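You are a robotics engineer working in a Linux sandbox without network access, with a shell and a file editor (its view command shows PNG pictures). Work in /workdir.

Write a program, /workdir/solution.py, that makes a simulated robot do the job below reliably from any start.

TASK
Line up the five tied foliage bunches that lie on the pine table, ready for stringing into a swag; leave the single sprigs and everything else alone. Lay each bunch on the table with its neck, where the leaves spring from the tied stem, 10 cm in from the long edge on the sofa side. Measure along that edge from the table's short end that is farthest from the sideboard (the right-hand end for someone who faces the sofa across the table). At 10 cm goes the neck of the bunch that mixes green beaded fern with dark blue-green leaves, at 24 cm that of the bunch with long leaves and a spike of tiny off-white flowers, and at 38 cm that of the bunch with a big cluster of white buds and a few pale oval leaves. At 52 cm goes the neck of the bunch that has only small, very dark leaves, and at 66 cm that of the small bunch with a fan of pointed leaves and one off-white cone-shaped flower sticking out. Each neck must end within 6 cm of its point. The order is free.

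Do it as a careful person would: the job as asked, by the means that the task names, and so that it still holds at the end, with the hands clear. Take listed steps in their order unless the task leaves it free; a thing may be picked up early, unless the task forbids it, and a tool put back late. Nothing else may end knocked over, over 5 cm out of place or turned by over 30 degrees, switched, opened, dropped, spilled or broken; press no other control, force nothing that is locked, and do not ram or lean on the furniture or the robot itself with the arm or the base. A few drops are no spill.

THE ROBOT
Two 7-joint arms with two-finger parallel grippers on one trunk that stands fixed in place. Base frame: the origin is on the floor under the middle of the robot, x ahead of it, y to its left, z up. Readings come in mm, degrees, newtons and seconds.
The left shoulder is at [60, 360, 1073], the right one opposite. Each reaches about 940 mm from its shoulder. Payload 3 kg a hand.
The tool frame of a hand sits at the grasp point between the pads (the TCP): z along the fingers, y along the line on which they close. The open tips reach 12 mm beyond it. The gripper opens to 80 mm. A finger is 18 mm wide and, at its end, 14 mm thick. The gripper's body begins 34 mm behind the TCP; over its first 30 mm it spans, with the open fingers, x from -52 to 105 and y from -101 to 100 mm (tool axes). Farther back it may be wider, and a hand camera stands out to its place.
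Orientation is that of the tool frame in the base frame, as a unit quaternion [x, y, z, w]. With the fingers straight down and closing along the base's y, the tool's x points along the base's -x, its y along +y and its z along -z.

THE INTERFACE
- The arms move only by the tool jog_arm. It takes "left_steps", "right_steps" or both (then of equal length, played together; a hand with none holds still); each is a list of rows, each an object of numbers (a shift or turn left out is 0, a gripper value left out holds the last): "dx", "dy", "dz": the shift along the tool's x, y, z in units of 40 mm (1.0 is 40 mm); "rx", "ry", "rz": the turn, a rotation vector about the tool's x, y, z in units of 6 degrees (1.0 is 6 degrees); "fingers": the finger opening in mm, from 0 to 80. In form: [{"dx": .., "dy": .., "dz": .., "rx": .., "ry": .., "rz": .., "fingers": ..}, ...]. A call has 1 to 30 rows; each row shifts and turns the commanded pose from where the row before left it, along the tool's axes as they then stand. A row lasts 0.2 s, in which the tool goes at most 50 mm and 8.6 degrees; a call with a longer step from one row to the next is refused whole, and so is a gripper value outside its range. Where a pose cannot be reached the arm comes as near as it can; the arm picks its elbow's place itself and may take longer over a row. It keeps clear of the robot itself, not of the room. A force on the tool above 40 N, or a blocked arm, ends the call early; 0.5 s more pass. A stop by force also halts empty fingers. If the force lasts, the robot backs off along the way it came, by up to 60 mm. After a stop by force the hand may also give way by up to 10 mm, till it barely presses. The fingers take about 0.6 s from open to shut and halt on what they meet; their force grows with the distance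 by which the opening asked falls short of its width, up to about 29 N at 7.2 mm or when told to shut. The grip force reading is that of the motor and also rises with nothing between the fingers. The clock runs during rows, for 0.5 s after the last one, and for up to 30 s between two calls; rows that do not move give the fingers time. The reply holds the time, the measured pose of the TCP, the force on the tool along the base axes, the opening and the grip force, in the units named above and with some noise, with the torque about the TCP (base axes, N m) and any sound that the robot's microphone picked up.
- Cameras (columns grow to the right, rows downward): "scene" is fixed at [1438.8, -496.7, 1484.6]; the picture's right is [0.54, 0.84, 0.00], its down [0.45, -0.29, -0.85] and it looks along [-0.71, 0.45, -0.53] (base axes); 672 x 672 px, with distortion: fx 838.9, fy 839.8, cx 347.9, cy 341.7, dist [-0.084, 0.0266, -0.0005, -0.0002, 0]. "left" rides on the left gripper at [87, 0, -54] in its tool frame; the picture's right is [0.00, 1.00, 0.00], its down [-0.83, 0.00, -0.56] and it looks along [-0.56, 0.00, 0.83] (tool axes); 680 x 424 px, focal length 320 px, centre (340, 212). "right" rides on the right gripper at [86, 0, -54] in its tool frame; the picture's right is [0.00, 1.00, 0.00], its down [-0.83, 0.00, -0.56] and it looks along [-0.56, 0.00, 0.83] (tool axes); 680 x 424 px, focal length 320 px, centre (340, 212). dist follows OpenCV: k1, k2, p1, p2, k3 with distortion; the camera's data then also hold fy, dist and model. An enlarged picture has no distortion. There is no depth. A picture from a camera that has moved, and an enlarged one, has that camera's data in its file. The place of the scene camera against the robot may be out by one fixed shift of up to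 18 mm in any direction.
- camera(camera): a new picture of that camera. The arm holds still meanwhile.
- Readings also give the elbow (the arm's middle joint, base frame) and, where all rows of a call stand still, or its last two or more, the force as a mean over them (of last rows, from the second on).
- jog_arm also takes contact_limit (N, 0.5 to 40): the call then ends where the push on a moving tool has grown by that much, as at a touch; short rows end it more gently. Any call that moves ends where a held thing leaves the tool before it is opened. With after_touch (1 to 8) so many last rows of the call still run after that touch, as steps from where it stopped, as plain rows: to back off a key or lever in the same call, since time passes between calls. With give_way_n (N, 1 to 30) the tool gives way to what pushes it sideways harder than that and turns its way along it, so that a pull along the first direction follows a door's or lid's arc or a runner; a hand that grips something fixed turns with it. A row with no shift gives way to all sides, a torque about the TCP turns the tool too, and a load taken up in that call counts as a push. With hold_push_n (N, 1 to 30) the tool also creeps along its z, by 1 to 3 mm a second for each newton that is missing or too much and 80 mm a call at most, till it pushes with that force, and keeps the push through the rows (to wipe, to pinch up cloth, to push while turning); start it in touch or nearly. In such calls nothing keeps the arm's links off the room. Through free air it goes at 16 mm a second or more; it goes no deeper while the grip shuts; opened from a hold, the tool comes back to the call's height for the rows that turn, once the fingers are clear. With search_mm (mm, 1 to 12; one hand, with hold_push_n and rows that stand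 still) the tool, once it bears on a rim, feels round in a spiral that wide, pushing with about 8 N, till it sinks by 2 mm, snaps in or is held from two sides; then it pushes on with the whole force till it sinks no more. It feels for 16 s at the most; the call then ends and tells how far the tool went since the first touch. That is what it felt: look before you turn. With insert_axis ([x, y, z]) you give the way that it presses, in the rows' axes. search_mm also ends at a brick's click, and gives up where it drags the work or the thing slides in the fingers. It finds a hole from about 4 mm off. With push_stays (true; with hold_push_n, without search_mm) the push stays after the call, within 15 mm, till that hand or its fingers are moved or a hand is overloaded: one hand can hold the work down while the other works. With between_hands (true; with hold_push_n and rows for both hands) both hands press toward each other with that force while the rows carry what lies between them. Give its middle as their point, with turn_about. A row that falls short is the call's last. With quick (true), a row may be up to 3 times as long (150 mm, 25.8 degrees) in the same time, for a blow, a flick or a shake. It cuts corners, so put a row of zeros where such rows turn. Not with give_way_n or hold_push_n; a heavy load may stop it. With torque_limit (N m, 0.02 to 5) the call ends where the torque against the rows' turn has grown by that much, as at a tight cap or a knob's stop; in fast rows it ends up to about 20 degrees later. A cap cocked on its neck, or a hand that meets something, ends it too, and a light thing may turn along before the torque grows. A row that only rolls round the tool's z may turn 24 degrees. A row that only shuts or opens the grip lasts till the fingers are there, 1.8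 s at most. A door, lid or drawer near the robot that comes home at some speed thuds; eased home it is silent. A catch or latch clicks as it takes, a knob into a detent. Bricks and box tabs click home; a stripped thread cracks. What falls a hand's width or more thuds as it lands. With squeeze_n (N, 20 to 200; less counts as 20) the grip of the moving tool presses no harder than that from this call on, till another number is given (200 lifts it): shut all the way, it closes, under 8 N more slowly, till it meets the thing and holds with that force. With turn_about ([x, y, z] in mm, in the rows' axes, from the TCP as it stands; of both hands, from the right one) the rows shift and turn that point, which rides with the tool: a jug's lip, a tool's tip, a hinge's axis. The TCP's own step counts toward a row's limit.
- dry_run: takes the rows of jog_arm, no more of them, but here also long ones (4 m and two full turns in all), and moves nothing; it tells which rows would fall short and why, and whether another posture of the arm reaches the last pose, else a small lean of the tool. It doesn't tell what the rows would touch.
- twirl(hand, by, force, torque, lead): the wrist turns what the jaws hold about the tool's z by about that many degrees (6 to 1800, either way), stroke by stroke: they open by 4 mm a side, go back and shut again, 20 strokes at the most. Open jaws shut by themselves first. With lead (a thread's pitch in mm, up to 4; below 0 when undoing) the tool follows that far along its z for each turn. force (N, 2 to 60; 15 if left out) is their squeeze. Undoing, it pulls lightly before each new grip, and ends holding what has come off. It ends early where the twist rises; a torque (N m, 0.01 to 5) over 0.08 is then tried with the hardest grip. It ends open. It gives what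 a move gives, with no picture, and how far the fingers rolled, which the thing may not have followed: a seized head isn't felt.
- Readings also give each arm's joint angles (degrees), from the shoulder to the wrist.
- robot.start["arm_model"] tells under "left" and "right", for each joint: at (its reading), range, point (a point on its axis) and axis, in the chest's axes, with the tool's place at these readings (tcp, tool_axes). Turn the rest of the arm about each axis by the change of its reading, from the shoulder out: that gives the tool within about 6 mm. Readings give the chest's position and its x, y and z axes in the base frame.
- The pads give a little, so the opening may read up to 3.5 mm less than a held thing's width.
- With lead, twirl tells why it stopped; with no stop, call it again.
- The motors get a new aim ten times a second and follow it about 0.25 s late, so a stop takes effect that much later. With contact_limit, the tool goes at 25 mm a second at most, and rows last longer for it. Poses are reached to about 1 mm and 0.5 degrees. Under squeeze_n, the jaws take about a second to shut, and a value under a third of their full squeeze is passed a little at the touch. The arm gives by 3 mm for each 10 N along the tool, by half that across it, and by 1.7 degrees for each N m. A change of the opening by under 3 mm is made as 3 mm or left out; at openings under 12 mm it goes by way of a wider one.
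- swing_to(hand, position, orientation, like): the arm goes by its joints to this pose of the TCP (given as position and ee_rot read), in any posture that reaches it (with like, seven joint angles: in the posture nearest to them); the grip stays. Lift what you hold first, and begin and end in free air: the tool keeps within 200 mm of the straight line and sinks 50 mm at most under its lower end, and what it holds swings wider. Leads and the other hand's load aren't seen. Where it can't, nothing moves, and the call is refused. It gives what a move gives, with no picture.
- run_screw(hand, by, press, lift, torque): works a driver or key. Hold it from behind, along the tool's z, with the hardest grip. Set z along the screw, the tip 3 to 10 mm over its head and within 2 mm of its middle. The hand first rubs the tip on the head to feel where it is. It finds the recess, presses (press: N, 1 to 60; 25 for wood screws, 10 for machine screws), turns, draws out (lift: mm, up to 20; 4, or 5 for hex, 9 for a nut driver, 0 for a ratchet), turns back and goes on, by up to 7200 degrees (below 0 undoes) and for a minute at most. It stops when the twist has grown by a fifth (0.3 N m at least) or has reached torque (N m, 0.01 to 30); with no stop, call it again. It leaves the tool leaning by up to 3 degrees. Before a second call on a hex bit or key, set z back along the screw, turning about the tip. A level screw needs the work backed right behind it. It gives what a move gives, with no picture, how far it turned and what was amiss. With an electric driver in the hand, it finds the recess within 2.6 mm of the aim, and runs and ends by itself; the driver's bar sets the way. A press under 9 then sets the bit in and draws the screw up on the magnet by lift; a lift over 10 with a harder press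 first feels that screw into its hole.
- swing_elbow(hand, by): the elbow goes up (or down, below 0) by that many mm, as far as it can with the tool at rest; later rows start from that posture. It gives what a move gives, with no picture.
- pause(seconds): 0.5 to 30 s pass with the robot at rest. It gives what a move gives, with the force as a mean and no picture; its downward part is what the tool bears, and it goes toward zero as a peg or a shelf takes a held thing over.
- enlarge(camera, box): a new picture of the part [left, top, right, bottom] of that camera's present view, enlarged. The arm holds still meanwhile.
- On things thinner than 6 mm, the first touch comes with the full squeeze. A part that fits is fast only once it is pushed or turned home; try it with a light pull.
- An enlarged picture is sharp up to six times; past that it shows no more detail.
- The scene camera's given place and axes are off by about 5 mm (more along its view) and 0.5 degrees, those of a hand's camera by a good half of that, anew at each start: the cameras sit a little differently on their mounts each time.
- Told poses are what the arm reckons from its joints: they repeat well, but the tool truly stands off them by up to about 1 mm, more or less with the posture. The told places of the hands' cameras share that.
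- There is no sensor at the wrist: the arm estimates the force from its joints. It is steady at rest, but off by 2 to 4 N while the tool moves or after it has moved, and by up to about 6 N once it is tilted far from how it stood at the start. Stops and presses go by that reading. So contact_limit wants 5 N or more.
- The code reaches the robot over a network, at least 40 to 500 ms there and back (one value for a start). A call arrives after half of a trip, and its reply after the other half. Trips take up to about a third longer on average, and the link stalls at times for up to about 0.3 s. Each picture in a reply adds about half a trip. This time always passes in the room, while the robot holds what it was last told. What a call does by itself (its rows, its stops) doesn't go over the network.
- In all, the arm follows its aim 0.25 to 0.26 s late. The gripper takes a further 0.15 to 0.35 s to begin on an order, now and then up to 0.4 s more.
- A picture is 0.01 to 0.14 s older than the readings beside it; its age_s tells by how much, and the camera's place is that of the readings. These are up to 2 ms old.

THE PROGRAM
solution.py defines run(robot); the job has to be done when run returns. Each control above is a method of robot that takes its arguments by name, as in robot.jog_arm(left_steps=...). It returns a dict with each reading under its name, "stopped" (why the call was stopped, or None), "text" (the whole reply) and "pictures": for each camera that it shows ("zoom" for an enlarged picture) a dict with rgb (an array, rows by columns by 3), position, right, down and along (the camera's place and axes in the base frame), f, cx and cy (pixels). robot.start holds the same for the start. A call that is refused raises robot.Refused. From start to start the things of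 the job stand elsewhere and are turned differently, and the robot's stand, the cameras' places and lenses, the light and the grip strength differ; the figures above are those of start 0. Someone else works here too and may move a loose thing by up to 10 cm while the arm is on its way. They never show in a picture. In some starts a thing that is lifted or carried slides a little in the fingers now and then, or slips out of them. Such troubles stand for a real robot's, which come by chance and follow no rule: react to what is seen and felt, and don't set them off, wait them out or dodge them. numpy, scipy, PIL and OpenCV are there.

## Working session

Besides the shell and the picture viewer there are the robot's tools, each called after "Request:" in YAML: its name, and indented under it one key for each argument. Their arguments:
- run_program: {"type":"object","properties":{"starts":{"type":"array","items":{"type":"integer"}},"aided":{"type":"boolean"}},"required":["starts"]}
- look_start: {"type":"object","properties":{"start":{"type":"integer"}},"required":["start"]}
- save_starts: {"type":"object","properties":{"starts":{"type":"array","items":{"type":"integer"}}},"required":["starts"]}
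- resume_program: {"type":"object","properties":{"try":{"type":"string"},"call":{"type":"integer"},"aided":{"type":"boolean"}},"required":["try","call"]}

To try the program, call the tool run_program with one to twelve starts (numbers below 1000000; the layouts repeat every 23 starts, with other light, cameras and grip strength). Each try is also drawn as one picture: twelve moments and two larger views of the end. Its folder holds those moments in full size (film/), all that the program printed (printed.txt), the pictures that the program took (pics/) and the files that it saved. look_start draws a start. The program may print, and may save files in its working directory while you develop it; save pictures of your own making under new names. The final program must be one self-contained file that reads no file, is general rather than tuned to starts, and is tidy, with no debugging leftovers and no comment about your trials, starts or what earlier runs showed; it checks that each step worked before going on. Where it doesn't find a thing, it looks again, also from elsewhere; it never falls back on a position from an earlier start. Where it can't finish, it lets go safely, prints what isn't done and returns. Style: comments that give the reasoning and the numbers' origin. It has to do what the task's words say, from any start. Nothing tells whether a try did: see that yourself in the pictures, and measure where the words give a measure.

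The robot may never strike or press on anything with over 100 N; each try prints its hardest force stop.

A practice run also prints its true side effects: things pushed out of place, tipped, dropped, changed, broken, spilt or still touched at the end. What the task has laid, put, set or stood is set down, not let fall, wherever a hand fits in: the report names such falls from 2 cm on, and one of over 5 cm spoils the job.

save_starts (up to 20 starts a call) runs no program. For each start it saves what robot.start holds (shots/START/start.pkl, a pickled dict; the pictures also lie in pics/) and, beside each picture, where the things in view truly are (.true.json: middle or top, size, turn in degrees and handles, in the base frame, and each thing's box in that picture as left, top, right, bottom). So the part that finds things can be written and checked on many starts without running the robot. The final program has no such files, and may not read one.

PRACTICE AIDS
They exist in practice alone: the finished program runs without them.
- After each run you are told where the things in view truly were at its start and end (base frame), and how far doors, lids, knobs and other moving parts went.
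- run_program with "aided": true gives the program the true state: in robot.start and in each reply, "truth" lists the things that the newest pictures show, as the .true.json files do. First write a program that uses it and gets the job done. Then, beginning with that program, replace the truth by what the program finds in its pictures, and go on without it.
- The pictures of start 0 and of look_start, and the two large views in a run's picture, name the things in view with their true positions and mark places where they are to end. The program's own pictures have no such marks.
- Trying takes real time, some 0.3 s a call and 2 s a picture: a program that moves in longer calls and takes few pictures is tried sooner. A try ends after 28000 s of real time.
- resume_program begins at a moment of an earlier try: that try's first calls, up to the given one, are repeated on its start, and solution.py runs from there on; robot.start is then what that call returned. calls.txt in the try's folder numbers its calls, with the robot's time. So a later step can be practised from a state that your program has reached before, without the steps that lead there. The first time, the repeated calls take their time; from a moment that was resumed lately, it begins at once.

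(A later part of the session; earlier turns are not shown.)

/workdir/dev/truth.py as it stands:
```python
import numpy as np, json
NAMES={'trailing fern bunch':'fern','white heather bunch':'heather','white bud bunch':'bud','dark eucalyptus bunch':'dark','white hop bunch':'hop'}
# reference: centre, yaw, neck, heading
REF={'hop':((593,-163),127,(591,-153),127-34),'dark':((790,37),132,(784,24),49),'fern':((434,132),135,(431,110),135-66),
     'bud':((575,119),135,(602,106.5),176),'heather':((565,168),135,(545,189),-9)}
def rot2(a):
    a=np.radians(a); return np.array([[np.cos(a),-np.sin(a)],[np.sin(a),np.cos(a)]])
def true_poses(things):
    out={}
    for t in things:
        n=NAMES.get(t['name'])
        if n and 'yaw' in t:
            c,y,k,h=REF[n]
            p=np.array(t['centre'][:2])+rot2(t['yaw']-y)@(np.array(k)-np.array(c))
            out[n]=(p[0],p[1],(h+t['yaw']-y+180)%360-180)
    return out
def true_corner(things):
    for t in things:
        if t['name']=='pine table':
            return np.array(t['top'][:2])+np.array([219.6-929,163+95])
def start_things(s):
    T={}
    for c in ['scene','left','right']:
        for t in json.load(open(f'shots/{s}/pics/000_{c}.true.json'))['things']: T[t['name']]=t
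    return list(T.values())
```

```bash
cd /workdir && wc dev/parts/* && cat dev/build.sh
```

```text
  167  1080  7436 dev/parts/1_head.py
  137   201  5262 dev/parts/2_bunches.py
  254  1668 13602 dev/parts/3_vision.py
  152   911  7918 dev/parts/4_arm.py
  244  1708 14295 dev/parts/5_plan.py
  256  1318 12057 dev/parts/6_job.py
 1210  6886 60570 total
#!/bin/sh
cd /workdir
cat dev/parts/[0-9]*.py > dev/final.py
if [ "$1" = dev ]; then cat dev/final.py dev/truth.py dev/wrap.py > solution.py; else cp dev/final.py solution.py; fi
python3 -m py_compile solution.py
```

```bash
cd /workdir && cat dev/parts/1_head.py && cut -c1-160 dev/parts/2_bunches.py | head -80
```

```text
"""Line up five tied foliage bunches along the sofa edge of the pine table.

The program finds the table's corner with a hand camera and then repeats one cycle: survey
the table, recognise each bunch by its outline and colours, and make one move. A move carries
a bunch by its stem to its point, or prepares that: it clears leaves away from a stem, draws
a far bunch into reach, or sets a bunch down between the two arms. Since every cycle starts
from a new survey, a bunch that slipped or was shifted by someone is simply taken again, and
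the last survey is the check of the whole job.

Lengths are in mm and angles in degrees. Table coordinates (u, v) start at the corner named in
the task: u runs along the sofa edge and v inward. In a bunch's own frame the neck is the
origin, x points into the leaves and y to their left.
"""
from collections import Counter, namedtuple
from contextlib import suppress
from functools import partial
from itertools import product

import cv2
import numpy as np
from scipy.spatial import cKDTree
from scipy.spatial.transform import Rotation

# The task: necks 100 mm in from the edge, each within 60 mm of its point.
LINE_IN = 100
TOLERANCE = 60
SETTLED = 25        # A neck this near is left alone; that leaves over half for measuring error.
UPRIGHT = 90        # With the leaves pointing inward the five fit side by side, untouched.

# The gripper, from its description.
TIP_BEYOND = 12     # The fingertips reach this far past the TCP.
FINGER_WIDTH = 18
FINGER_THICKNESS = 14
FINGERTIP_EDGE = (7.5, 0, 10)   # Where the rounded tips end as the hand's camera sees them.
CAMERA_MOUNT = (87, 0, -54)
CAMERA_TILT = 34    # A tool pitched by this much looks straight down.
FINGER_ROW = 280    # Above this row of a hand's picture no finger shows.

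OPENING = 24        # Twice the thickest tied stem, yet narrow enough for a crowded one.
SLIDE_IN = 4        # The fingers land this far behind the grip, so as to miss the wire loop.
CLOSE_UP = 42       # Fingertip height for the last look: just over the highest leaves (35).
CARRY = 45          # Clears the other bunches, and a bunch that slips falls under 50 mm.
HOVER = 120
TOUCH_FORCE = 7     # A little over the error of the force reading (5 N).
MAX_MOVES = 40      # Five carries and a few preparations are needed; the rest is for mishaps.

# Colours as (brightness, greenness, blueness) against the pine; see colour_code. They are the
# means measured on the foliage: dark, teal, fern green and white.
LEAF_COLOURS = {'d': (-0.95, 0.42, 0.28), 't': (-0.15, 0.58, 0.27),
                'f': (-0.20, 0.42, 0.08), 'w': (0.00, 0.28, 0.25)}
COLOUR_SPREAD = (0.30, 0.07, 0.08)
CELL = 5            # One letter of a bunch's drawing.
LEAF_HEIGHT = 13    # The level at which foliage is mapped: its mean height.


class Trouble(Exception):
    """A step did not work out. The next survey shows how things stand."""


# ---------------------------------------------------------------- geometry

def wrap(angle):
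    return (angle + 180) % 360 - 180


def turn(angle):
    cos, sin = np.cos(np.radians(angle)), np.sin(np.radians(angle))
    return np.array([[cos, -sin], [sin, cos]])


def bearing(vector):
    return np.degrees(np.arctan2(vector[1], vector[0]))


def grid(low, high, step):
    """Points that fill a rectangle, as rows (y) by columns (x) by 2."""
    return np.dstack(np.meshgrid(*(np.arange(a, b + step / 2, step) for a, b in zip(low, high))))


def patch(low, high, step=4):
    return grid(low, high, step).reshape(-1, 2)


class Crowd:
    """Points on the table that something else should keep away from."""

    def __init__(self, *groups):
        self.tree = cKDTree(np.vstack([[[1e5, 1e5]], *groups]))

    def gaps(self, points):
        return self.tree.query(points)[0]

    def hits(self, points, margin):
        return int(np.isfinite(self.tree.query(points, distance_upper_bound=margin)[0]).sum())


class Pose(namedtuple('Pose', 'neck heading side')):
    """How a bunch lies. Side is 1 as drawn below, and -1 when it has rolled over."""

    def place(self, points):
        """Table coordinates of points given in the bunch's own frame."""
        return self.neck + (np.asarray(points, float) * [1, self.side]) @ turn(self.heading).T


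class Table:
    def __init__(self, corner, angle, top):
        self.corner, self.angle, self.top = corner, angle, top

    def point(self, uv, height=0.0):
        """Base coordinates of table points, at a height above the top."""
        xy = self.corner + np.asarray(uv, float) @ turn(self.angle).T
        return np.concatenate([xy, np.full(xy.shape[:-1] + (1,), self.top + height)], axis=-1)

    def coordinates(self, position):
        return (position[:2] - self.corner) @ turn(self.angle)


# ---------------------------------------------------------------- the five bunches

# Points that are looked up in layers of evidence, and the weight of each.
Pattern = namedtuple('Pattern', 'points layers weights')
# A tied stem: its length behind the neck, its width at the neck, the height of its axis.
Stem = namedtuple('Stem', 'length width height')
# The wire loop on a stem: the place of its middle, and its radius along the stem.
Loop = namedtuple('Loop', 'x y height radius')


class Bunch:
    """What one bunch looks like, and how it is held.

    All is measured on pictures of the bunch from above. goal: u of its point. height: how high
    its leaves stand on average. grip: how far behind the neck the pads are just clear of the
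    wire loop, which would spoil the hold. pinch: how thick the stem is there. drawing: the
    leaves, one letter of LEAF_COLOURS for each CELL, with '=' at the neck.
    """

    def __init__(self, name, goal, height, grip, pinch, stem, loop, drawing):
        self.name, self.goal, self.height = name, np.array([goal, LINE_IN], float), height
        self.grip, self.pinch, self.stem, self.loop = grip, pinch, stem, loop
        self.foliage = self.read_drawing(drawing.split())
        self.leaves = self.foliage.points[self.foliage.layers < len(LEAF_COLOURS)]
        self.body = np.vstack([self.leaves, patch((-stem.length, 0), (0, 0), CELL)])
        # What the two open fingers cover as they land and slide in.
        reach = np.array([FINGER_WIDTH / 2, OPENING / 2 + FINGER_THICKNESS])
        self.finger_room = patch(-reach - [grip + SLIDE_IN, 0], reach - [grip, 0])

    @staticmethod
    def read_drawing(lines):
        """The leaves, each on the layer of its colour, and a rim of bare table round them."""
        bare, pad = len(LEAF_COLOURS), 3
        kinds = np.full((len(lines) + 2 * pad, max(map(len, lines)) + 2 * pad), bare)
        for row, line in enumerate(lines):
            for col, letter in enumerate(line):
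                if letter in LEAF_COLOURS:
                    kinds[row + pad, col + pad] = list(LEAF_COLOURS).index(letter)
        leafy = (kinds < bare).astype(np.uint8)
        rows, cols = np.nonzero(cv2.dilate(leafy, np.ones((5, 5))))
        neck_row = next(row for row, line in enumerate(lines) if line[0] == '=')
        points = np.column_stack([cols - pad, neck_row + pad - rows]) * float(CELL)
        # The rim counts for little, since in a heap a neighbour lies there.
        weights = np.where(leafy[rows, cols], 1.0, 0.3) / leafy.sum()
        return Pattern(points, kinds[rows, cols], weights)

    def goal_pose(self, side=1):
        return Pose(self.goal, UPRIGHT, side)


BUNCHES = [
    Bunch('fern bunch', goal=100, height=10, grip=23, pinch=4.5,
          stem=Stem(37, 7, 3), loop=Loop(-7.5, 11, 3, 5), drawing="""
          ......d
          .....dddddd..........wtw
          ....ddddddd.......ddddtw.....dddd...ddd
          ...ddddddd...dddddddddddddddddddd..ddd.d
          ...ddddddddddddddddddddddddddddddddddddd
          ..dddddddddddddddddddddddddddddddddddd.d
          .ddddddddddddddddddddddddddddddddddddd
          .ddddddddddddddddddddddddddddddddddddd
          ..dddddddddddddddddddddd.ddddddddd..dd
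          ...ddddddddddddddddddfffffffdddddd
          ....ddddddddddddddddfffffffffdddddd
          =dddddddddddddddddfffffffffffffddd
          .ddddddddddddddfffffffffffffffffff
          ....ffdddddfffffffffffffffffffffff
          ....fffdffffffffffffffffffffffffff
          ......wwffffttfffffff...ffffffffff
          .........wwtttfffffffff..ffffffffff
          .................fffffff..fffffffff
          ...................fffff...ffffffff
          ....................fffff..ffffffff
          .....................fffff..fffffff
          ......................ffff..ffffff
          .......................fff...fffff
          ........................ff...fffff
          ..............................fff
          ...............................f
          """),
    Bunch('flower spike bunch', goal=240, height=9, grip=20, pinch=9,
          stem=Stem(28, 13, 5), loop=Loop(-4.5, 12.5, 4, 3.5), drawing="""
          ...................ttttttt
          .................tttttttttt
          ...............tttttttttt
          ........ftt.ttttttttt...t.ttt
          ...ttttttttttttttt..ttttttttttttt
          =f..ttttttttttttt...tttttttttttttttt
          .fffttttttttttttttt..ttttttttttttttt
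          ...fttttttttt.tttttt.tttttttttttt
          ....ffffffttttttttttttttttt
          ....ffffffffttt..ttttttttttt
          ....tfffffffffttt.wttttwwtttttwww
          ....ttfffffffffftwwwwwwwtttttwwwww
          ....ttffttttt.ff.wwwwwwwfttttwwwww
          ....ttttttttt..fffffwwwwwwwwwwwwww
          .....ttttt..tt..fffffwwwwwwwwwww
          ......tttt......wwwfwwwfffwwwwww
          .......ttt......wwwwwwwfffwwwwww
          ....................wwwwwwwwwwww
          .....................wwwwwwwwwww
          ..........................wwww
          """),
    Bunch('white bud bunch', goal=380, height=17, grip=22, pinch=4.5,
          stem=Stem(33.5, 10, 6), loop=Loop(-6, -12.5, 10, 4.5), drawing="""
          ..............w
          .............ww........w
          .............wwww.....ww
          ..........ww.w.ww......ww
          ........wwwwwwwwwwwwwwwwww
          .......wwwwwddwwwwwwwwwwww
          ......wwwwddddwww.wddwwwww
          ....d.wwwwwwwwwwwwwwwwwwww
          ..wwwwwwwwwwwwwwwwww.w..w........f
          =wwwt.ww..wwwwwwwwwwwww........ff
          .wddtttwwwwwwwwwwwwwwwffff..f.f
          ..ddttttddddwwwwwwwwfffffffff
          ...ftttttddddwwwwwwwffffffff
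          .....tttttdddwwwwwwwf
          ......ttttt.fdttwwwwff
          .......ttttttttttwwfffffffffffffff
          .........ttttttttttffffffffffffffff.f
          ........ttttttttttttfffffffffffffffff
          ........ttttttttttttttffffff.ffffffff
          ........ttttttttt.ttttt
          ........tttttttttttttttt
          ........ttt.tttttt.ttttt
          .........t...ttttt..ttttt
          ...............ttt...tttt
          .................t....ttt
```

```bash
cd /workdir && cat dev/parts/3_vision.py
```

```text
# ---------------------------------------------------------------- seeing

def colour_code(rgb):
    """Brightness, greenness and blueness of each pixel, as logarithms against the pine's.

    Taking the table in the same picture as the reference cancels exposure and colour cast, and
    the two colour ratios hardly change in a shadow or on the dark joints between planks.
    """
    red, green, blue = np.log(rgb.astype(np.float32) + 8).transpose(2, 0, 1)
    code = np.dstack([green, green - red, blue - green])
    # Pine is warm (greenness about -0.25), the floor is redder and the rug is grey.
    pine = (code[..., 1] > -0.42) & (code[..., 1] < -0.08) & (code[..., 2] < -0.15)
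    if pine.mean() < 0.02:
        raise Trouble('the table is not in the picture')
    return code - np.median(code[pine], axis=0)


def project(picture, points):
    """Column, row and depth of base-frame points in a picture."""
    rays = points - picture['position']
    depth = np.maximum(rays @ picture['along'], 1.0)
    return (picture['cx'] + picture['f'] * (rays @ picture['right']) / depth,
            picture['cy'] + picture['f'] * (rays @ picture['down']) / depth, depth)


def rectify(picture, points):
    """The colour code at a grid of base-frame points, and which of them the picture shows."""
    cols, rows, _ = project(picture, points)
    height, width = picture['rgb'].shape[:2]
    shown = (cols > 1) & (cols < width - 1) & (rows > 1) & (rows < height - 1)
    # OpenCV counts from the middle of the first pixel, the camera data from its corner.
    cols, rows = (np.clip(x - 0.5, -1, width).astype(np.float32) for x in (cols, rows))
    return cv2.remap(colour_code(picture['rgb']), cols, rows, cv2.INTER_LINEAR), shown


def disc(diameter):
    return cv2.getStructuringElement(cv2.MORPH_ELLIPSE, (diameter, diameter))


def blur(image, sigma):
    return cv2.GaussianBlur(image.astype(np.float32), (0, 0), sigma)


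def sight_corner(picture):
    """The ray to the table's corner and the direction of its sofa edge, or None.

    The robot stands at the corner that the task measures from. Going along the sofa edge from
    there the table lies on the left, which tells that edge from the short end.
    """
    code = cv2.blur(colour_code(picture['rgb'])[:FINGER_ROW], (3, 3))
    pine = (np.abs(code[..., 1]) < 0.11) & (np.abs(code[..., 2]) < 0.2) & (code[..., 0] > -0.8)
    pine = cv2.morphologyEx(pine.astype(np.uint8), cv2.MORPH_OPEN, disc(7))
    pine = cv2.morphologyEx(pine, cv2.MORPH_CLOSE, disc(5))
    contours = cv2.findContours(pine, cv2.RETR_EXTERNAL, cv2.CHAIN_APPROX_NONE)[0]
    if not contours:
        return None
    outline = max(contours, key=cv2.contourArea)[:, 0]
    outline = outline[((outline > 3) & (outline < np.array(pine.shape[::-1]) - 4)).all(axis=1)]
    if len(outline) < 200:
        return None
    # The outline on a level plane, f below the camera: one unit is about one pixel.
    rays = (np.outer(outline[:, 0] + 0.5 - picture['cx'], picture['right'])
            + np.outer(outline[:, 1] + 0.5 - picture['cy'], picture['down'])
            + picture['f'] * picture['along'])
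    flat = rays[:, :2] * (picture['f'] / -rays[:, 2:])

    def edges(angle):
        """How well two square edges at this angle fit the outline, and where they meet."""
        uv = flat @ turn(angle)
        on_edge = np.exp(-(uv - np.percentile(uv, 6, axis=0)) ** 2 / 4) + 1e-9
        return on_edge.sum(axis=0), np.average(uv, axis=0, weights=on_edge)

    angle = max(np.arange(-180, 180, 0.1), key=lambda a: edges(a)[0].prod())
    support, corner = edges(angle)
    if support.min() < 40:      # Each edge should show over a hand's width at least.
        return None
    return np.append(turn(angle) @ corner / picture['f'], -1), angle


def triangulate_table(sightings):
    """The table from two sightings of its corner, or None if they don't agree."""
    (eye_a, ray_a, angle_a), (eye_b, ray_b, angle_b) = sightings
    depths = np.linalg.lstsq(np.column_stack([ray_a, -ray_b]), eye_b - eye_a, rcond=None)[0]
    ends = np.array([eye_a + depths[0] * ray_a, eye_b + depths[1] * ray_b])
    if np.linalg.norm(ends[0] - ends[1]) > 8 or abs(wrap(angle_a - angle_b)) > 2:
        return None
    corner = ends.mean(axis=0)
    return Table(corner[:2], angle_a + wrap(angle_b - angle_a) / 2, corner[2])


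def fingertip_pixel(picture):
    """Where the middle between the two fingertips' front edges shows over bare pine."""
    left, top, right, bottom = 220, 265, 460, 350
    code = cv2.blur(colour_code(picture['rgb']), (3, 3))[top:bottom, left:right]
    grey = (code[..., 1] + code[..., 2] > 0.3).astype(np.uint8)     # Fingers have about 0.6.
    grey = cv2.morphologyEx(grey, cv2.MORPH_OPEN, np.ones((9, 9)))
    tips = []
    middle = grey.shape[1] // 2
    for start, half in ((0, grey[:, :middle]), (middle, grey[:, middle:])):
        edge = np.argmax(half.sum(axis=1) > 25)     # A fingertip is about 45 px wide.
        cols = np.nonzero(half[edge + 3:edge + 15])[1]
        if edge == 0 or not 30 < len(cols) / 12 < 65:
            return None
        tips.append((left + start + cols.mean() + 0.5, top + edge))
    return np.mean(tips, axis=0)


class Evidence:
    """Layers of scores on a grid over the table, against which patterns are fitted."""

    def __init__(self, layers, low, step):
        self.layers, self.low, self.step = np.array(layers, np.float32), np.array(low), step

    def cells(self, points):
        cols, rows = np.moveaxis(np.rint((points - self.low) / self.step).astype(int), -1, 0)
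        return rows.clip(0, self.layers.shape[1] - 1), cols.clip(0, self.layers.shape[2] - 1)

    def rate(self, pattern, necks, heading, side):
        """The pattern's score for each of the necks."""
        rows, cols = self.cells(necks[:, None] + Pose(0, heading, side).place(pattern.points))
        return self.layers[pattern.layers, rows, cols] @ pattern.weights

    def refine(self, pattern, pose, shift, turns):
        """The best score and pose within a shift of the given pose and with one of the turns."""
        necks = pose.neck + patch((-shift, -shift), (shift, shift), self.step)
        scores = np.array([self.rate(pattern, necks, pose.heading + t, pose.side) for t in turns])
        t, n = np.unravel_index(scores.argmax(), scores.shape)
        return scores[t, n], Pose(necks[n], wrap(pose.heading + turns[t]), pose.side)


class Survey:
    """The bunches (poses) and the other loose things (litter) that some pictures show."""

    LOW, HIGH = (-60, -60), (900, 660)      # All of the table that an arm can reach.
    FINE = 1.25                             # About one pixel; twine still shows at that.
    FOUND = 0.22                            # A bunch scores 0.5 to 0.9, a wrong one under 0.2.

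    def __init__(self, table, pictures):
        """Where pictures overlap, the later one counts."""
        self.uv = grid(self.LOW, self.HIGH, self.FINE)
        self.code = np.zeros(self.uv.shape[:2] + (3,), np.float32)
        self.seen = np.zeros(self.uv.shape[:2], bool)
        for picture in pictures:
            code, shown = rectify(picture, table.point(self.uv, LEAF_HEIGHT))
            self.code[shown] = code[shown]
            self.seen |= shown
        # Beyond the edges the grey rug would pass for white flowers.
        self.seen &= (self.uv > 15).all(axis=-1)
        self.scores = {}
        self.poses = self.find_bunches()
        self.litter = self.find_litter()

    def leaf_evidence(self):
        """A layer for each leaf colour: 1 on that colour, -1 on pine; and one for pine."""
        code = blur(self.code, 0.7)
        leafy = np.clip((code[..., 1] - 0.1) / 0.12, 0, 1)      # Pine stays under 0.1.
        misfit = np.array([(((code - colour) / COLOUR_SPREAD) ** 2).sum(axis=-1)
                           for colour in LEAF_COLOURS.values()])
        share = np.exp((misfit.min(axis=0) - misfit) / 4)
        layers = [*(leafy * share / share.sum(axis=0) - (1 - leafy)), 1 - 2 * leafy]
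        return Evidence([blur(layer * self.seen, 1.5)[::2, ::2] for layer in layers],
                        self.LOW, 2 * self.FINE)

    def rough_poses(self, evidence, bunch):
        """The most promising poses from a search in steps of 10 mm and 10 degrees."""
        points, layers, weights = (part[::5] for part in bunch.foliage)
        middle = bunch.leaves.mean(axis=0)
        leafy = blur(evidence.layers[-1] < 0, 6)[::4, ::4] > 0.25
        spots = self.uv[::8, ::8][leafy]
        found = []
        for heading, side in product(range(-180, 180, 10), (1, -1)) if len(spots) else ():
            necks = spots - Pose(0, heading, side).place(middle)
            scores = evidence.rate(Pattern(points, layers, weights), necks, heading, side)
            found += [(scores[n], Pose(necks[n], heading, side)) for n in scores.argsort()[-2:]]
        distinct = []
        for _, pose in sorted(found, key=lambda item: -item[0]):
            if not any(pose.side == other.side and abs(wrap(pose.heading - other.heading)) < 25
                       and np.linalg.norm(pose.neck - other.neck) < 40 for other in distinct):
                distinct.append(pose)
        return distinct[:8]

    def find_bunches(self):
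        """Fit all five. Whichever explains the most foliage takes it away from the others."""
        evidence = self.leaf_evidence()
        options = []
        for bunch in BUNCHES:
            for pose in self.rough_poses(evidence, bunch):
                pose = evidence.refine(bunch.foliage, pose, 12.5, range(-9, 10, 3))[1]
                options.append((bunch, evidence.refine(bunch.foliage, pose, 5, range(-2, 3))[1]))
        poses = {}
        while options:
            scores = [evidence.rate(bunch.foliage, pose.neck[None], *pose[1:])[0]
                      for bunch, pose in options]
            # A bunch seldom rolls over, so that reading has to be clearly the better one.
            best = np.argmax([score * len(bunch.leaves) * (1 if pose.side > 0 else 0.9)
                              for score, (bunch, pose) in zip(scores, options)])
            bunch, pose = options[best]
            options = [option for option in options if option[0] is not bunch]
            self.scores[bunch] = scores[best]
            if scores[best] > self.FOUND:
                poses[bunch] = pose
                taken = np.zeros(evidence.layers.shape[1:], np.uint8)
                taken[evidence.cells(pose.place(bunch.leaves))] = 1
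                evidence.layers[:, cv2.dilate(taken, disc(3)) > 0] = 0
        return poses

    def find_litter(self):
        """Points on whatever is neither pine nor a bunch: twine, sprigs, tools."""
        bright, green = blur(self.code[..., 0], 0.8), blur(self.code[..., 1], 0.8)
        # Twine is a thin line, less red than pine and, unlike a joint, no darker.
        twine = ((cv2.morphologyEx(green, cv2.MORPH_TOPHAT, disc(7)) > 0.045)
                 & (bright > blur(bright, 3) - 0.02))
        marked = (twine | (np.abs(green) > 0.2)) & self.seen & (self.uv > 30).all(axis=-1)
        bunches = Crowd(*(pose.place(bunch.body) for bunch, pose in self.poses.items()))
        marked[marked] = bunches.gaps(self.uv[marked]) > 14
        _, labels, stats, _ = cv2.connectedComponentsWithStats(marked.astype(np.uint8))
        long_enough = np.hypot(stats[:, 2], stats[:, 3]) * self.FINE > 12       # Not just grain.
        return self.uv[marked & long_enough[labels]][::3]


def stem_pattern(bunch):
    """Layer 0: the stem with nothing beside it or past its tip. Layer 1: the wire loop."""
    stem, loop = bunch.stem, bunch.loop
    along = np.arange(1 - stem.length, -3.0)
    flank = np.interp(along, (-stem.length, 0), (stem.width / 2, stem.width)) / 2 + 2
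    tip = patch((0.5 - stem.length, -0.5), (3.5 - stem.length, 0.5), 1)
    angles = np.radians(np.arange(-120, 121, 10))       # The part that stands off the stem.
    ring = np.column_stack([loop.radius * np.sin(angles), np.copysign(6, loop.y) * np.cos(angles)])
    parts = [(np.column_stack([along, 0 * along]), 0, 0.4),
             (np.column_stack([along, flank]), 0, -0.2),
             (np.column_stack([along, -flank]), 0, -0.2),
             (tip, 0, 0.3), (tip - [4.5, 0], 0, -0.3),
             (loop[:2] + ring, 1, 0.4), (loop[:2] + 0.4 * ring, 1, -0.4)]
    return Pattern(np.vstack([points for points, _, _ in parts]),
                   np.concatenate([[layer] * len(points) for points, layer, _ in parts]),
                   np.concatenate([[weight / len(points)] * len(points)
                                   for points, _, weight in parts]))


def fit_stem(table, picture, bunch, pose):
    """Score (about 1 at best) and pose of a bunch from its stem and loop in a close-up."""
    step, low = 0.5, pose.neck - 85
    uv = grid(low, pose.neck + 85, step)
    # Even the twine wrap is greener than pine, by about 0.12; a shadow is not.
    green = blur(rectify(picture, table.point(uv, bunch.stem.height))[0][..., 1], 1)
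    stem = (cv2.morphologyEx(green, cv2.MORPH_TOPHAT, disc(51)) - 0.045) / 0.07
    bright = blur(rectify(picture, table.point(uv, bunch.loop.height))[0][..., 0], 0.8)
    wire = cv2.morphologyEx(bright, cv2.MORPH_BLACKHAT, disc(7)) / 0.25
    evidence = Evidence([blur(stem.clip(0, 1), 1.2), blur(wire.clip(0, 1), 1.5)], low, step)
    # The survey is good to about 10 mm and 5 degrees, but may mistake the side of a slim bunch.
    return max((evidence.refine(stem_pattern(bunch), pose._replace(side=side), 20, range(-9, 10, 3))
                for side in (1, -1)), key=lambda fit: fit[0])
```

```bash
cd /workdir && cat dev/parts/4_arm.py dev/parts/5_plan.py
```

```text
# ---------------------------------------------------------------- moving

def tool_rotation(yaw, pitch):
    """Fingers down, the camera looking toward yaw, and the hand leaning that way by pitch."""
    return Rotation.from_euler('ZY', [yaw, 180 + pitch], degrees=True)


def tip_drop(pitch):
    """How far the lowest edge of a fingertip lies under the TCP."""
    return turn(abs(pitch))[:, 0] @ [TIP_BEYOND, FINGER_WIDTH / 2]


class Arm:
    # From the arm model: the wrist lies 207 mm behind the TCP and 88 mm off the tool's axis, and
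    # a straight arm spans 718 mm to it. The last joint turns about 155 degrees either way from
    # its middle. Strain starts at the first figure of a pair and is 1 at the second.
    WRIST_BACK, WRIST_OFF = 207, 88
    STRETCH = (660, 705)
    TWIST = (100, 145)

    def __init__(self, robot, side):
        self.robot, self.side, self.sign = robot, side, 1 if side == 'left' else -1
        self.shoulder = np.array([60, 360 * self.sign, 1073])
        self.camera_shift = None        # Along the picture's right and down, once measured.
        self.yaw = 0.0                  # Counted on past 180, as the wrist winds up.
        self.tangled = False            # It has fallen short, so a joint may be at its end.
        self.rest = np.array([380, 560 * self.sign, 1050])      # High up at the robot's side.
        self.note(robot.start)

    def note(self, reply):
        self.position = np.array(reply[self.side + '_position'], float)
        self.rotation = Rotation.from_quat(reply[self.side + '_ee_rot'])
        axes = self.rotation.as_matrix()
        self.yaw += wrap(bearing(axes[:2, 1]) - 90 - self.yaw)
        self.pitch = np.degrees(np.arctan2(axes[2, 0], -axes[2, 2]))
        self.opening = reply[self.side + '_grip_width']
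        self.stopped = reply['stopped']

    def easy_yaw(self, position):
        """The yaw at which the last joint is in the middle of its range."""
        return bearing(position - self.shoulder) - 45 * self.sign

    def wound(self, position, yaw):
        """The turn of that yaw which lies within the last joint's range."""
        return self.easy_yaw(position) + wrap(yaw - self.easy_yaw(position))

    def most_lean(self, position):
        """Near the shoulder the forearm is steep, and a leaning hand would come into line with
        it, where the wrist flips over. This keeps 30 degrees between them at table height."""
        return max(0, (np.linalg.norm((position - self.shoulder)[:2]) - 500) / 9)

    def strain(self, position, yaw, pitch):
        """0 for an easy pose, 1 at the limit of what the arm surely reaches, more beyond."""
        lean = turn(pitch)[:, 0]
        back = np.append(lean[1] * turn(yaw)[:, 0], lean[0])
        span = self.shoulder - position - self.WRIST_BACK * back
        along = span @ back
        stretch = np.hypot(np.linalg.norm(span - along * back) - self.WRIST_OFF, along)
        twist = abs(wrap(yaw - self.easy_yaw(position)))
        return max(0, *((value - easy) / (limit - easy) for value, (easy, limit)
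                        in ((stretch, self.STRETCH), (twist, self.TWIST))))

    def glide(self, position, yaw, pitch, step, fingers=None, **options):
        """Go straight from the measured pose, by step mm and 7 degrees a row at most."""
        way = position - self.position
        skew = (tool_rotation(self.yaw, self.pitch).inv() * self.rotation).as_rotvec()
        angle = np.hypot(yaw - self.yaw, pitch - self.pitch) + np.degrees(np.linalg.norm(skew))
        count = int(np.ceil(max(1, np.linalg.norm(way) / step, angle / 7)))
        rows, before = [], self.rotation
        for *angles, rest in np.linspace((self.yaw, self.pitch, 1), (yaw, pitch, 0), count + 1)[1:]:
            after = tool_rotation(*angles) * Rotation.from_rotvec(rest * skew)
            values = [*before.inv().apply(way / count) / 40,
                      *(before.inv() * after).as_rotvec(degrees=True) / 6]
            rows.append(dict(zip(('dx', 'dy', 'dz', 'rx', 'ry', 'rz'), map(float, values))))
            before = after
        if fingers is not None:
            rows[0]['fingers'] = fingers
        # 25 rows turn by less than 180 degrees, so the count of the yaw stays unambiguous.
        for first in range(0, count, 25):
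            self.note(self.robot.jog_arm(**{self.side + '_steps': rows[first:first + 25]},
                                         **options))
            if self.stopped:
                break

    def move(self, position, yaw=None, pitch=None, fingers=None, step=45):
        """A move that is meant to meet nothing."""
        yaw, pitch = self.yaw if yaw is None else yaw, self.pitch if pitch is None else pitch
        for _ in range(2):      # The arm may lag at the end of a long, fast move.
            self.glide(position, yaw, pitch, step, fingers)
            if self.stopped:
                raise Trouble(self.stopped)
            if np.linalg.norm(position - self.position) < 3 and abs(yaw - self.yaw) < 3:
                return
        self.tangled = True
        raise Trouble(f'the {self.side} arm fell short of its aim')

    def within_reach(self, position, yaw, pitch):
        """The place itself, or the next one toward the shoulder that the arm reaches with ease."""
        inward = np.append(turn(bearing(self.shoulder - position))[:, 0], 0)
        places = [position + back * inward for back in range(0, 300, 20)]
        return min(places, key=lambda place: max(0.8, self.strain(place, yaw, pitch)))

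    def travel(self, position, yaw, pitch, fingers=None):
        """A long move high over the table.

        A leaning hand that swings round carries the wrist out of reach, so it turns upright.
        """
        if abs(yaw - self.yaw) > 20:
            if abs(self.pitch) > 3:
                self.move(self.within_reach(self.position, self.yaw, 0), self.yaw, 0)
            if abs(pitch) > 3:
                self.move(self.within_reach(position, yaw, 0), yaw, 0, fingers)
        self.move(position, yaw, pitch, fingers)

    def feel(self, position, step=2.5, force=TOUCH_FORCE):
        """A slow move that ends where it meets something. Tells whether it did."""
        self.glide(position, self.yaw, self.pitch, step, contact_limit=force)
        return bool(self.stopped)

    def set_fingers(self, opening):
        self.note(self.robot.jog_arm(**{self.side + '_steps': [{'fingers': float(opening)}]}))

    def look(self, box=None):
        """A picture, or an enlarged part of one, with the camera's place corrected."""
        if box is None:
            picture = dict(self.robot.camera(camera=self.side)['pictures'][self.side])
        else:
            picture = dict(self.robot.enlarge(camera=self.side, box=box)['pictures']['zoom'])
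        if self.camera_shift is not None:
            axes = np.array([picture['right'], picture['down']])
            picture['position'] = picture['position'] + self.camera_shift @ axes
        return picture

    def aim_camera(self, position, yaw, pitch):
        """Bring the camera to a place, or as near to it as the arm reaches with ease."""
        position = position - tool_rotation(yaw, pitch).apply(CAMERA_MOUNT)
        position = self.within_reach(position, yaw, pitch)
        self.travel(position, self.wound(position, yaw), pitch, fingers=80)

    def park(self):
        """Wait out of the other arm's way and view; a tangled arm regains its first posture."""
        if self.tangled:
            self.tangled = False
            self.note(self.robot.swing_to(
                hand=self.side, position=self.rest.tolist(),
                orientation=tool_rotation(0, 0).as_quat().tolist(),
                like=[float(angle) for angle in self.robot.start[self.side + '_joint angles']]))
            self.yaw = wrap(self.yaw)
        elif np.linalg.norm(self.rest - self.position) > 20:
            self.travel(self.rest, 0, 0)


# ---------------------------------------------------------------- choosing a move

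# A way to hold a stem: the fingers close across it, with the camera behind the stem (flip 0) or
# over the leaves (flip 180). A lean gains up to 3 mm of reach a degree, but it lowers one side of
# the hand. The pitches are those that keep it above the bunch's own leaves and the table.
Hold = namedtuple('Hold', 'arm flip pitch')
PITCHES = {0: range(-12, 13, 6), 180: range(0, 31, 6)}
# From the grip: where a hand that leans steeply comes lower than other bunches' leaves.
LOW_SIDE = patch((-110, -100), (-30, 100), 20)
Carry = namedtuple('Carry', 'bunch hold target')
Sweep = namedtuple('Sweep', 'bunch hold start end')
Drag = namedtuple('Drag', 'bunch hold start end')


class Planner:
    """Chooses the next move from one survey. Costs are in rough, common units of nuisance."""

    def __init__(self, table, survey, arms, arm_in_use, history):
        self.table, self.poses, self.litter = table, survey.poses, Crowd(survey.litter)
        self.arms, self.arm_in_use, self.history = arms, arm_in_use, history
        self.tried = Counter((move.bunch, way) for move in history
                             for way in (type(move), move.hold))
        self.holds = [Hold(arm, flip, pitch) for arm in arms
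                      for flip in PITCHES for pitch in PITCHES[flip]]
        self.bodies = {bunch: pose.place(bunch.body) for bunch, pose in self.poses.items()}
        self.others = {bunch: Crowd(*(body for other, body in self.bodies.items()
                                      if other is not bunch)) for bunch in self.poses}
        self.waiting = [bunch for bunch in self.poses if not self.in_place(bunch)]

    def in_place(self, bunch):
        pose = self.poses[bunch]
        miss = np.linalg.norm(pose.neck - bunch.goal)
        if self.tried[bunch, Carry] >= 4:       # Stop fussing once it is safely within bounds.
            return miss < TOLERANCE - 20
        # A few millimetres are not worth the risk of picking up twine with the stem.
        near = TOLERANCE - 20 if self.littered(bunch, pose) else SETTLED
        return miss < near and abs(wrap(pose.heading - UPRIGHT)) < 40

    def finished(self):
        return len(self.poses) == len(BUNCHES) and not self.waiting

    def next_move(self):
        """The best move now, or None if nothing helps."""
        on_top = [bunch for bunch in self.waiting if not self.buried(bunch)]
        ready = [bunch for bunch in self.waiting if self.ready(bunch)]
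        top_ready = [bunch for bunch in on_top if bunch in ready]
        top_stuck = [bunch for bunch in on_top if bunch not in ready]
        # From the surest kind of move to the last resort.
        for moves, bunches in ((self.carries_home, top_ready), (self.sweeps, top_stuck),
                               (self.carries_home, ready), (self.carries_aside, top_ready),
                               (self.drags, top_stuck), (self.carries_aside, ready),
                               (partial(self.carries_home, overlap=np.inf), self.waiting)):
            options = [option for bunch in bunches for option in moves(bunch) if option[0] < np.inf]
            if options:
                return min(options, key=lambda option: option[0])[1]
        return None

    def buried(self, bunch):
        """Where two bunches overlap, the one with the higher leaves lies on top and goes first.

        If that one gets nowhere in several moves, the other has its turn.
        """
        def rank(one):
            return sum(self.tried[one, kind] for kind in (Carry, Sweep, Drag)) // 5, -one.height

        here = Crowd(self.bodies[bunch], self.poses[bunch].place(bunch.finger_room))
        return any(rank(other) < rank(bunch) and here.hits(self.bodies[other], CELL) > 2
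                   for other in self.waiting)

    def strain(self, bunch, hold, pose):
        position = self.table.point(pose.place([-bunch.grip, 0]), tip_drop(hold.pitch))
        if abs(hold.pitch) > hold.arm.most_lean(position):
            return np.inf
        return hold.arm.strain(position, self.table.angle + pose.heading + hold.flip, hold.pitch)

    def least_strain(self, bunch, pose):
        return min(self.strain(bunch, hold, pose) for hold in self.holds)

    def crowding(self, bunch, pose):
        """How many points of the fingers' room other bunches take up."""
        return self.others[bunch].hits(pose.place(bunch.finger_room), CELL)

    def littered(self, bunch, pose):
        """Twine within the fingers' room would be pinched with the stem and carried off."""
        return self.litter.hits(pose.place(bunch.finger_room), 3)

    def ready(self, bunch):
        """Whether the stem can be taken as it lies.

        The survey can't tell a leaf just inside the fingers' room from one just outside. So
        each clearing move earns the bunch a try, and the fingers' landing decides.
        """
        pose = self.poses[bunch]
        cleared = self.tried[bunch, Sweep] + self.tried[bunch, Drag] > self.tried[bunch, Carry]
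        return (self.least_strain(bunch, pose) <= 1 and not self.littered(bunch, pose)
                and self.crowding(bunch, pose) <= (30 if cleared else 3))

    def hold_cost(self, bunch, hold):
        """Rather stay with the same arm, upright, and vary what has been tried before."""
        return (3 * (hold.arm is not self.arm_in_use) + hold.flip / 180 + abs(hold.pitch) / 6
                + 2 * self.tried[bunch, hold])

    def carry_costs(self, bunch, start, target):
        """(cost, hold) for each hold that gets the bunch from one pose to the other."""
        middle = bunch.leaves.mean(axis=0)
        for hold in self.holds:
            strains = [self.strain(bunch, hold, pose) for pose in (start, target)]
            if max(strains) > 1:
                continue
            first, last = (hold.arm.wound(self.table.point(pose.place([-bunch.grip, 0])),
                                          self.table.angle + pose.heading + hold.flip)
                           for pose in (start, target))
            way = [Pose(start.neck + t * (target.neck - start.neck),
                        start.heading + t * (last - first), start.side)
                   for t in np.linspace(0.2, 0.8, 4)]
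            # All of the way has to be in reach, and a bunch that slips has to land on the table.
            if all(self.strain(bunch, hold, pose) <= 1.1 and pose.place(middle).min() > 15
                   for pose in way):
                cost = 2 * sum(strains) + abs(last - first) / 90 + self.hold_cost(bunch, hold)
                for pose in () if -6 <= hold.pitch <= 12 else (start, target):
                    cost += self.others[bunch].hits(pose.place(LOW_SIDE - [bunch.grip, 0]), 10)
                yield cost, hold

    def later_goals(self, bunch):
        """The room that the other waiting bunches will need."""
        return Crowd(*(other.goal_pose(self.poses[other].side).place(other.body)
                       for other in self.waiting if other is not bunch))

    def carries_home(self, bunch, overlap=3):
        """Carries to the bunch's point that lay at most so many of its cells on other bunches."""
        start, later = self.poses[bunch], self.later_goals(bunch)
        stems = Crowd(*(self.poses[other].place(other.finger_room)
                        for other in self.waiting if other is not bunch))
        for lean, shift in product(range(-20, 21, 10), ((0, 0), (12, 0), (-12, 0), (0, -12))):
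            target = Pose(bunch.goal + shift, UPRIGHT + lean, start.side)
            body = target.place(bunch.body)
            hits = (self.others[bunch].hits(body, CELL) + stems.hits(body, 2 * CELL)
                    + 5 * self.crowding(bunch, target))
            if hits <= overlap:
                untidy = abs(lean) / 4 + np.hypot(*shift) / 3 + hits + later.hits(body, CELL) / 3
                for cost, hold in self.carry_costs(bunch, start, target):
                    yield untidy + cost, Carry(bunch, hold, target)

    def carries_aside(self, bunch):
        """Carries to a free spot, for the other arm to take over or to make way for a bunch."""
        start, later = self.poses[bunch], self.later_goals(bunch)
        goal = bunch.goal_pose(start.side)
        in_the_way = (later.hits(self.bodies[bunch], CELL)
                      + self.others[bunch].hits(self.bodies[bunch], CELL) > 2)
        if not in_the_way and any(self.carry_costs(bunch, start, goal)):
            return
        spots = []
        for neck, heading in product(patch((100, 100), (700, 380), 40), range(0, 181, 45)):
            spot = Pose(neck, heading, start.side)
            body = spot.place(bunch.body)
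            room = np.vstack([body, spot.place(bunch.finger_room * [1, 1.5])])
            if room.min() > 20 and not self.others[bunch].hits(room, 15):
                spots.append((later.hits(body, CELL) / 10 + self.litter.hits(room, 8) / 3
                              + np.linalg.norm(neck - bunch.goal) / 40, spot))
        for awkward, spot in sorted(spots, key=lambda item: item[0]):
            onward = [cost for cost, _ in self.carry_costs(bunch, spot, goal)]
            for cost, hold in self.carry_costs(bunch, start, spot) if onward else ():
                yield awkward + cost + min(onward), Carry(bunch, hold, spot)

    def sweeps(self, bunch):
        """Shut fingers land behind the stem's tip and push the neighbour's leaves aside."""
        pose = self.poses[bunch]
        # Sweeping gets two chances for each drag.
        if not self.crowding(bunch, pose) or self.tried[bunch, Sweep] > 1 + 2 * self.tried[bunch, Drag]:
            return
        fingers = patch((-FINGER_WIDTH / 2, -FINGER_THICKNESS), (FINGER_WIDTH / 2, FINGER_THICKNESS))
        behind = -(bunch.stem.length + FINGER_WIDTH / 2 + 7)       # 7: the survey's error.
        for free_side, hold in product((1, -1), self.holds):
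            # The stroke ends with the fingers' far face 10 mm beyond the room that a grasp needs.
            start, end = np.array([behind, 30 * free_side]), np.array([behind, -22 * free_side])
            stroke = pose.place(np.vstack([fingers + point for point in np.linspace(start, end, 3)]))
            strain = self.strain(bunch, hold, pose._replace(neck=pose.place([behind + bunch.grip, 0])))
            if (strain < 0.8 and not self.others[bunch].hits(pose.place(fingers + start), CELL)
                    and self.others[bunch].hits(stroke, CELL) and not self.litter.hits(stroke, 3)):
                yield (2 * strain + self.hold_cost(bunch, hold),
                       Sweep(bunch, hold, pose.place(start), pose.place(end)))

    def hook_hold(self, bunch, point):
        """The most upright hold in which shut fingers reach a point, or None.

        They lean toward the shoulder, which adds up to 80 mm of reach. As no close-up will move
        this aim, it may use part of the margin that a grasp keeps.
        """
        for pitch, arm, skew in product((0, 15, 30), self.arms, (0, -20, 20)):
            position = self.table.point(point, LEAF_HEIGHT + tip_drop(pitch))
            yaw = bearing(arm.shoulder - position) + skew if pitch else arm.easy_yaw(position)
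            if pitch <= arm.most_lean(position) and arm.strain(position, yaw, pitch) < 1.15:
                return Hold(arm, yaw - self.table.angle - self.poses[bunch].heading, pitch)
        return None

    def drags(self, bunch):
        """Shut fingers come down behind the leaves and draw the bunch to a better place."""
        earlier = [move.start for move in self.history if isinstance(move, Drag)]
        if len(earlier) >= 12:
            return
        pose = self.poses[bunch]
        leaves = pose.place(bunch.leaves)
        middle = leaves.mean(axis=0)
        for direction, aside in product(range(0, 360, 15), range(-30, 31, 10)):
            axes = turn(direction)
            depths, offsets = ((leaves - middle) @ axes).T
            lane = depths[np.abs(offsets - aside) < FINGER_THICKNESS]
            if len(lane) < 40:      # Under 35 mm of leaves ahead would slip past the fingers.
                continue
            # Land behind the leaves or, if that is too far, on the slope of their last third.
            for depth in np.arange(lane.min() - FINGER_THICKNESS, np.percentile(lane, 33), 4):
                start = middle + axes @ [depth, aside]
                hold = self.hook_hold(bunch, start)
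                if hold is not None:
                    break
            else:
                continue
            # Where a drag has left the bunch lying, the next one should begin elsewhere.
            doubt = max(0, depth - lane.min()) / 5 + 3 * Crowd(*earlier).hits([start], 12)
            for length in (45, 70, 95):
                end = start + length * axes[:, 0]
                if self.hook_hold(bunch, end) is not None:
                    yield (doubt + length / 50 + self.drag_cost(bunch, hold, start, end, aside),
                           Drag(bunch, hold, start, end))

    def drag_cost(self, bunch, hold, start, end, aside):
        """How badly a drag would leave the bunch, and what it would disturb on the way."""
        pose = self.poses[bunch]
        middle = pose.place(bunch.leaves.mean(axis=0))
        # Pushed off its middle, a bunch turns as well; it rests some 45 mm round that middle.
        shift = (end - start) * 45 ** 2 / (45 ** 2 + aside ** 2)
        swing = -np.degrees(np.linalg.norm(shift) * aside / 45 ** 2)
        way = [Pose(middle + t * shift + turn(t * swing) @ (pose.neck - middle),
                    pose.heading + t * swing, pose.side) for t in (0.25, 0.5, 0.75, 1)]
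        after = way[-1]
        if (middle + shift).min() < 60 or after.neck.min() < 30:        # Too near an edge.
            return np.inf
        swept = np.vstack([step.place(bunch.body) for step in way])
        strain = self.least_strain(bunch, after)
        return (5 * strain + 20 * max(0, strain - 0.7) + abs(swing) / 5
                + self.crowding(bunch, after) / 3 + self.littered(bunch, after)
                + self.litter.hits(swept, 8) / 4
                + self.others[bunch].hits(after.place(bunch.body), 10) / 5
                + 5 * self.others[bunch].hits(np.linspace(start, end, 4), 20))
```

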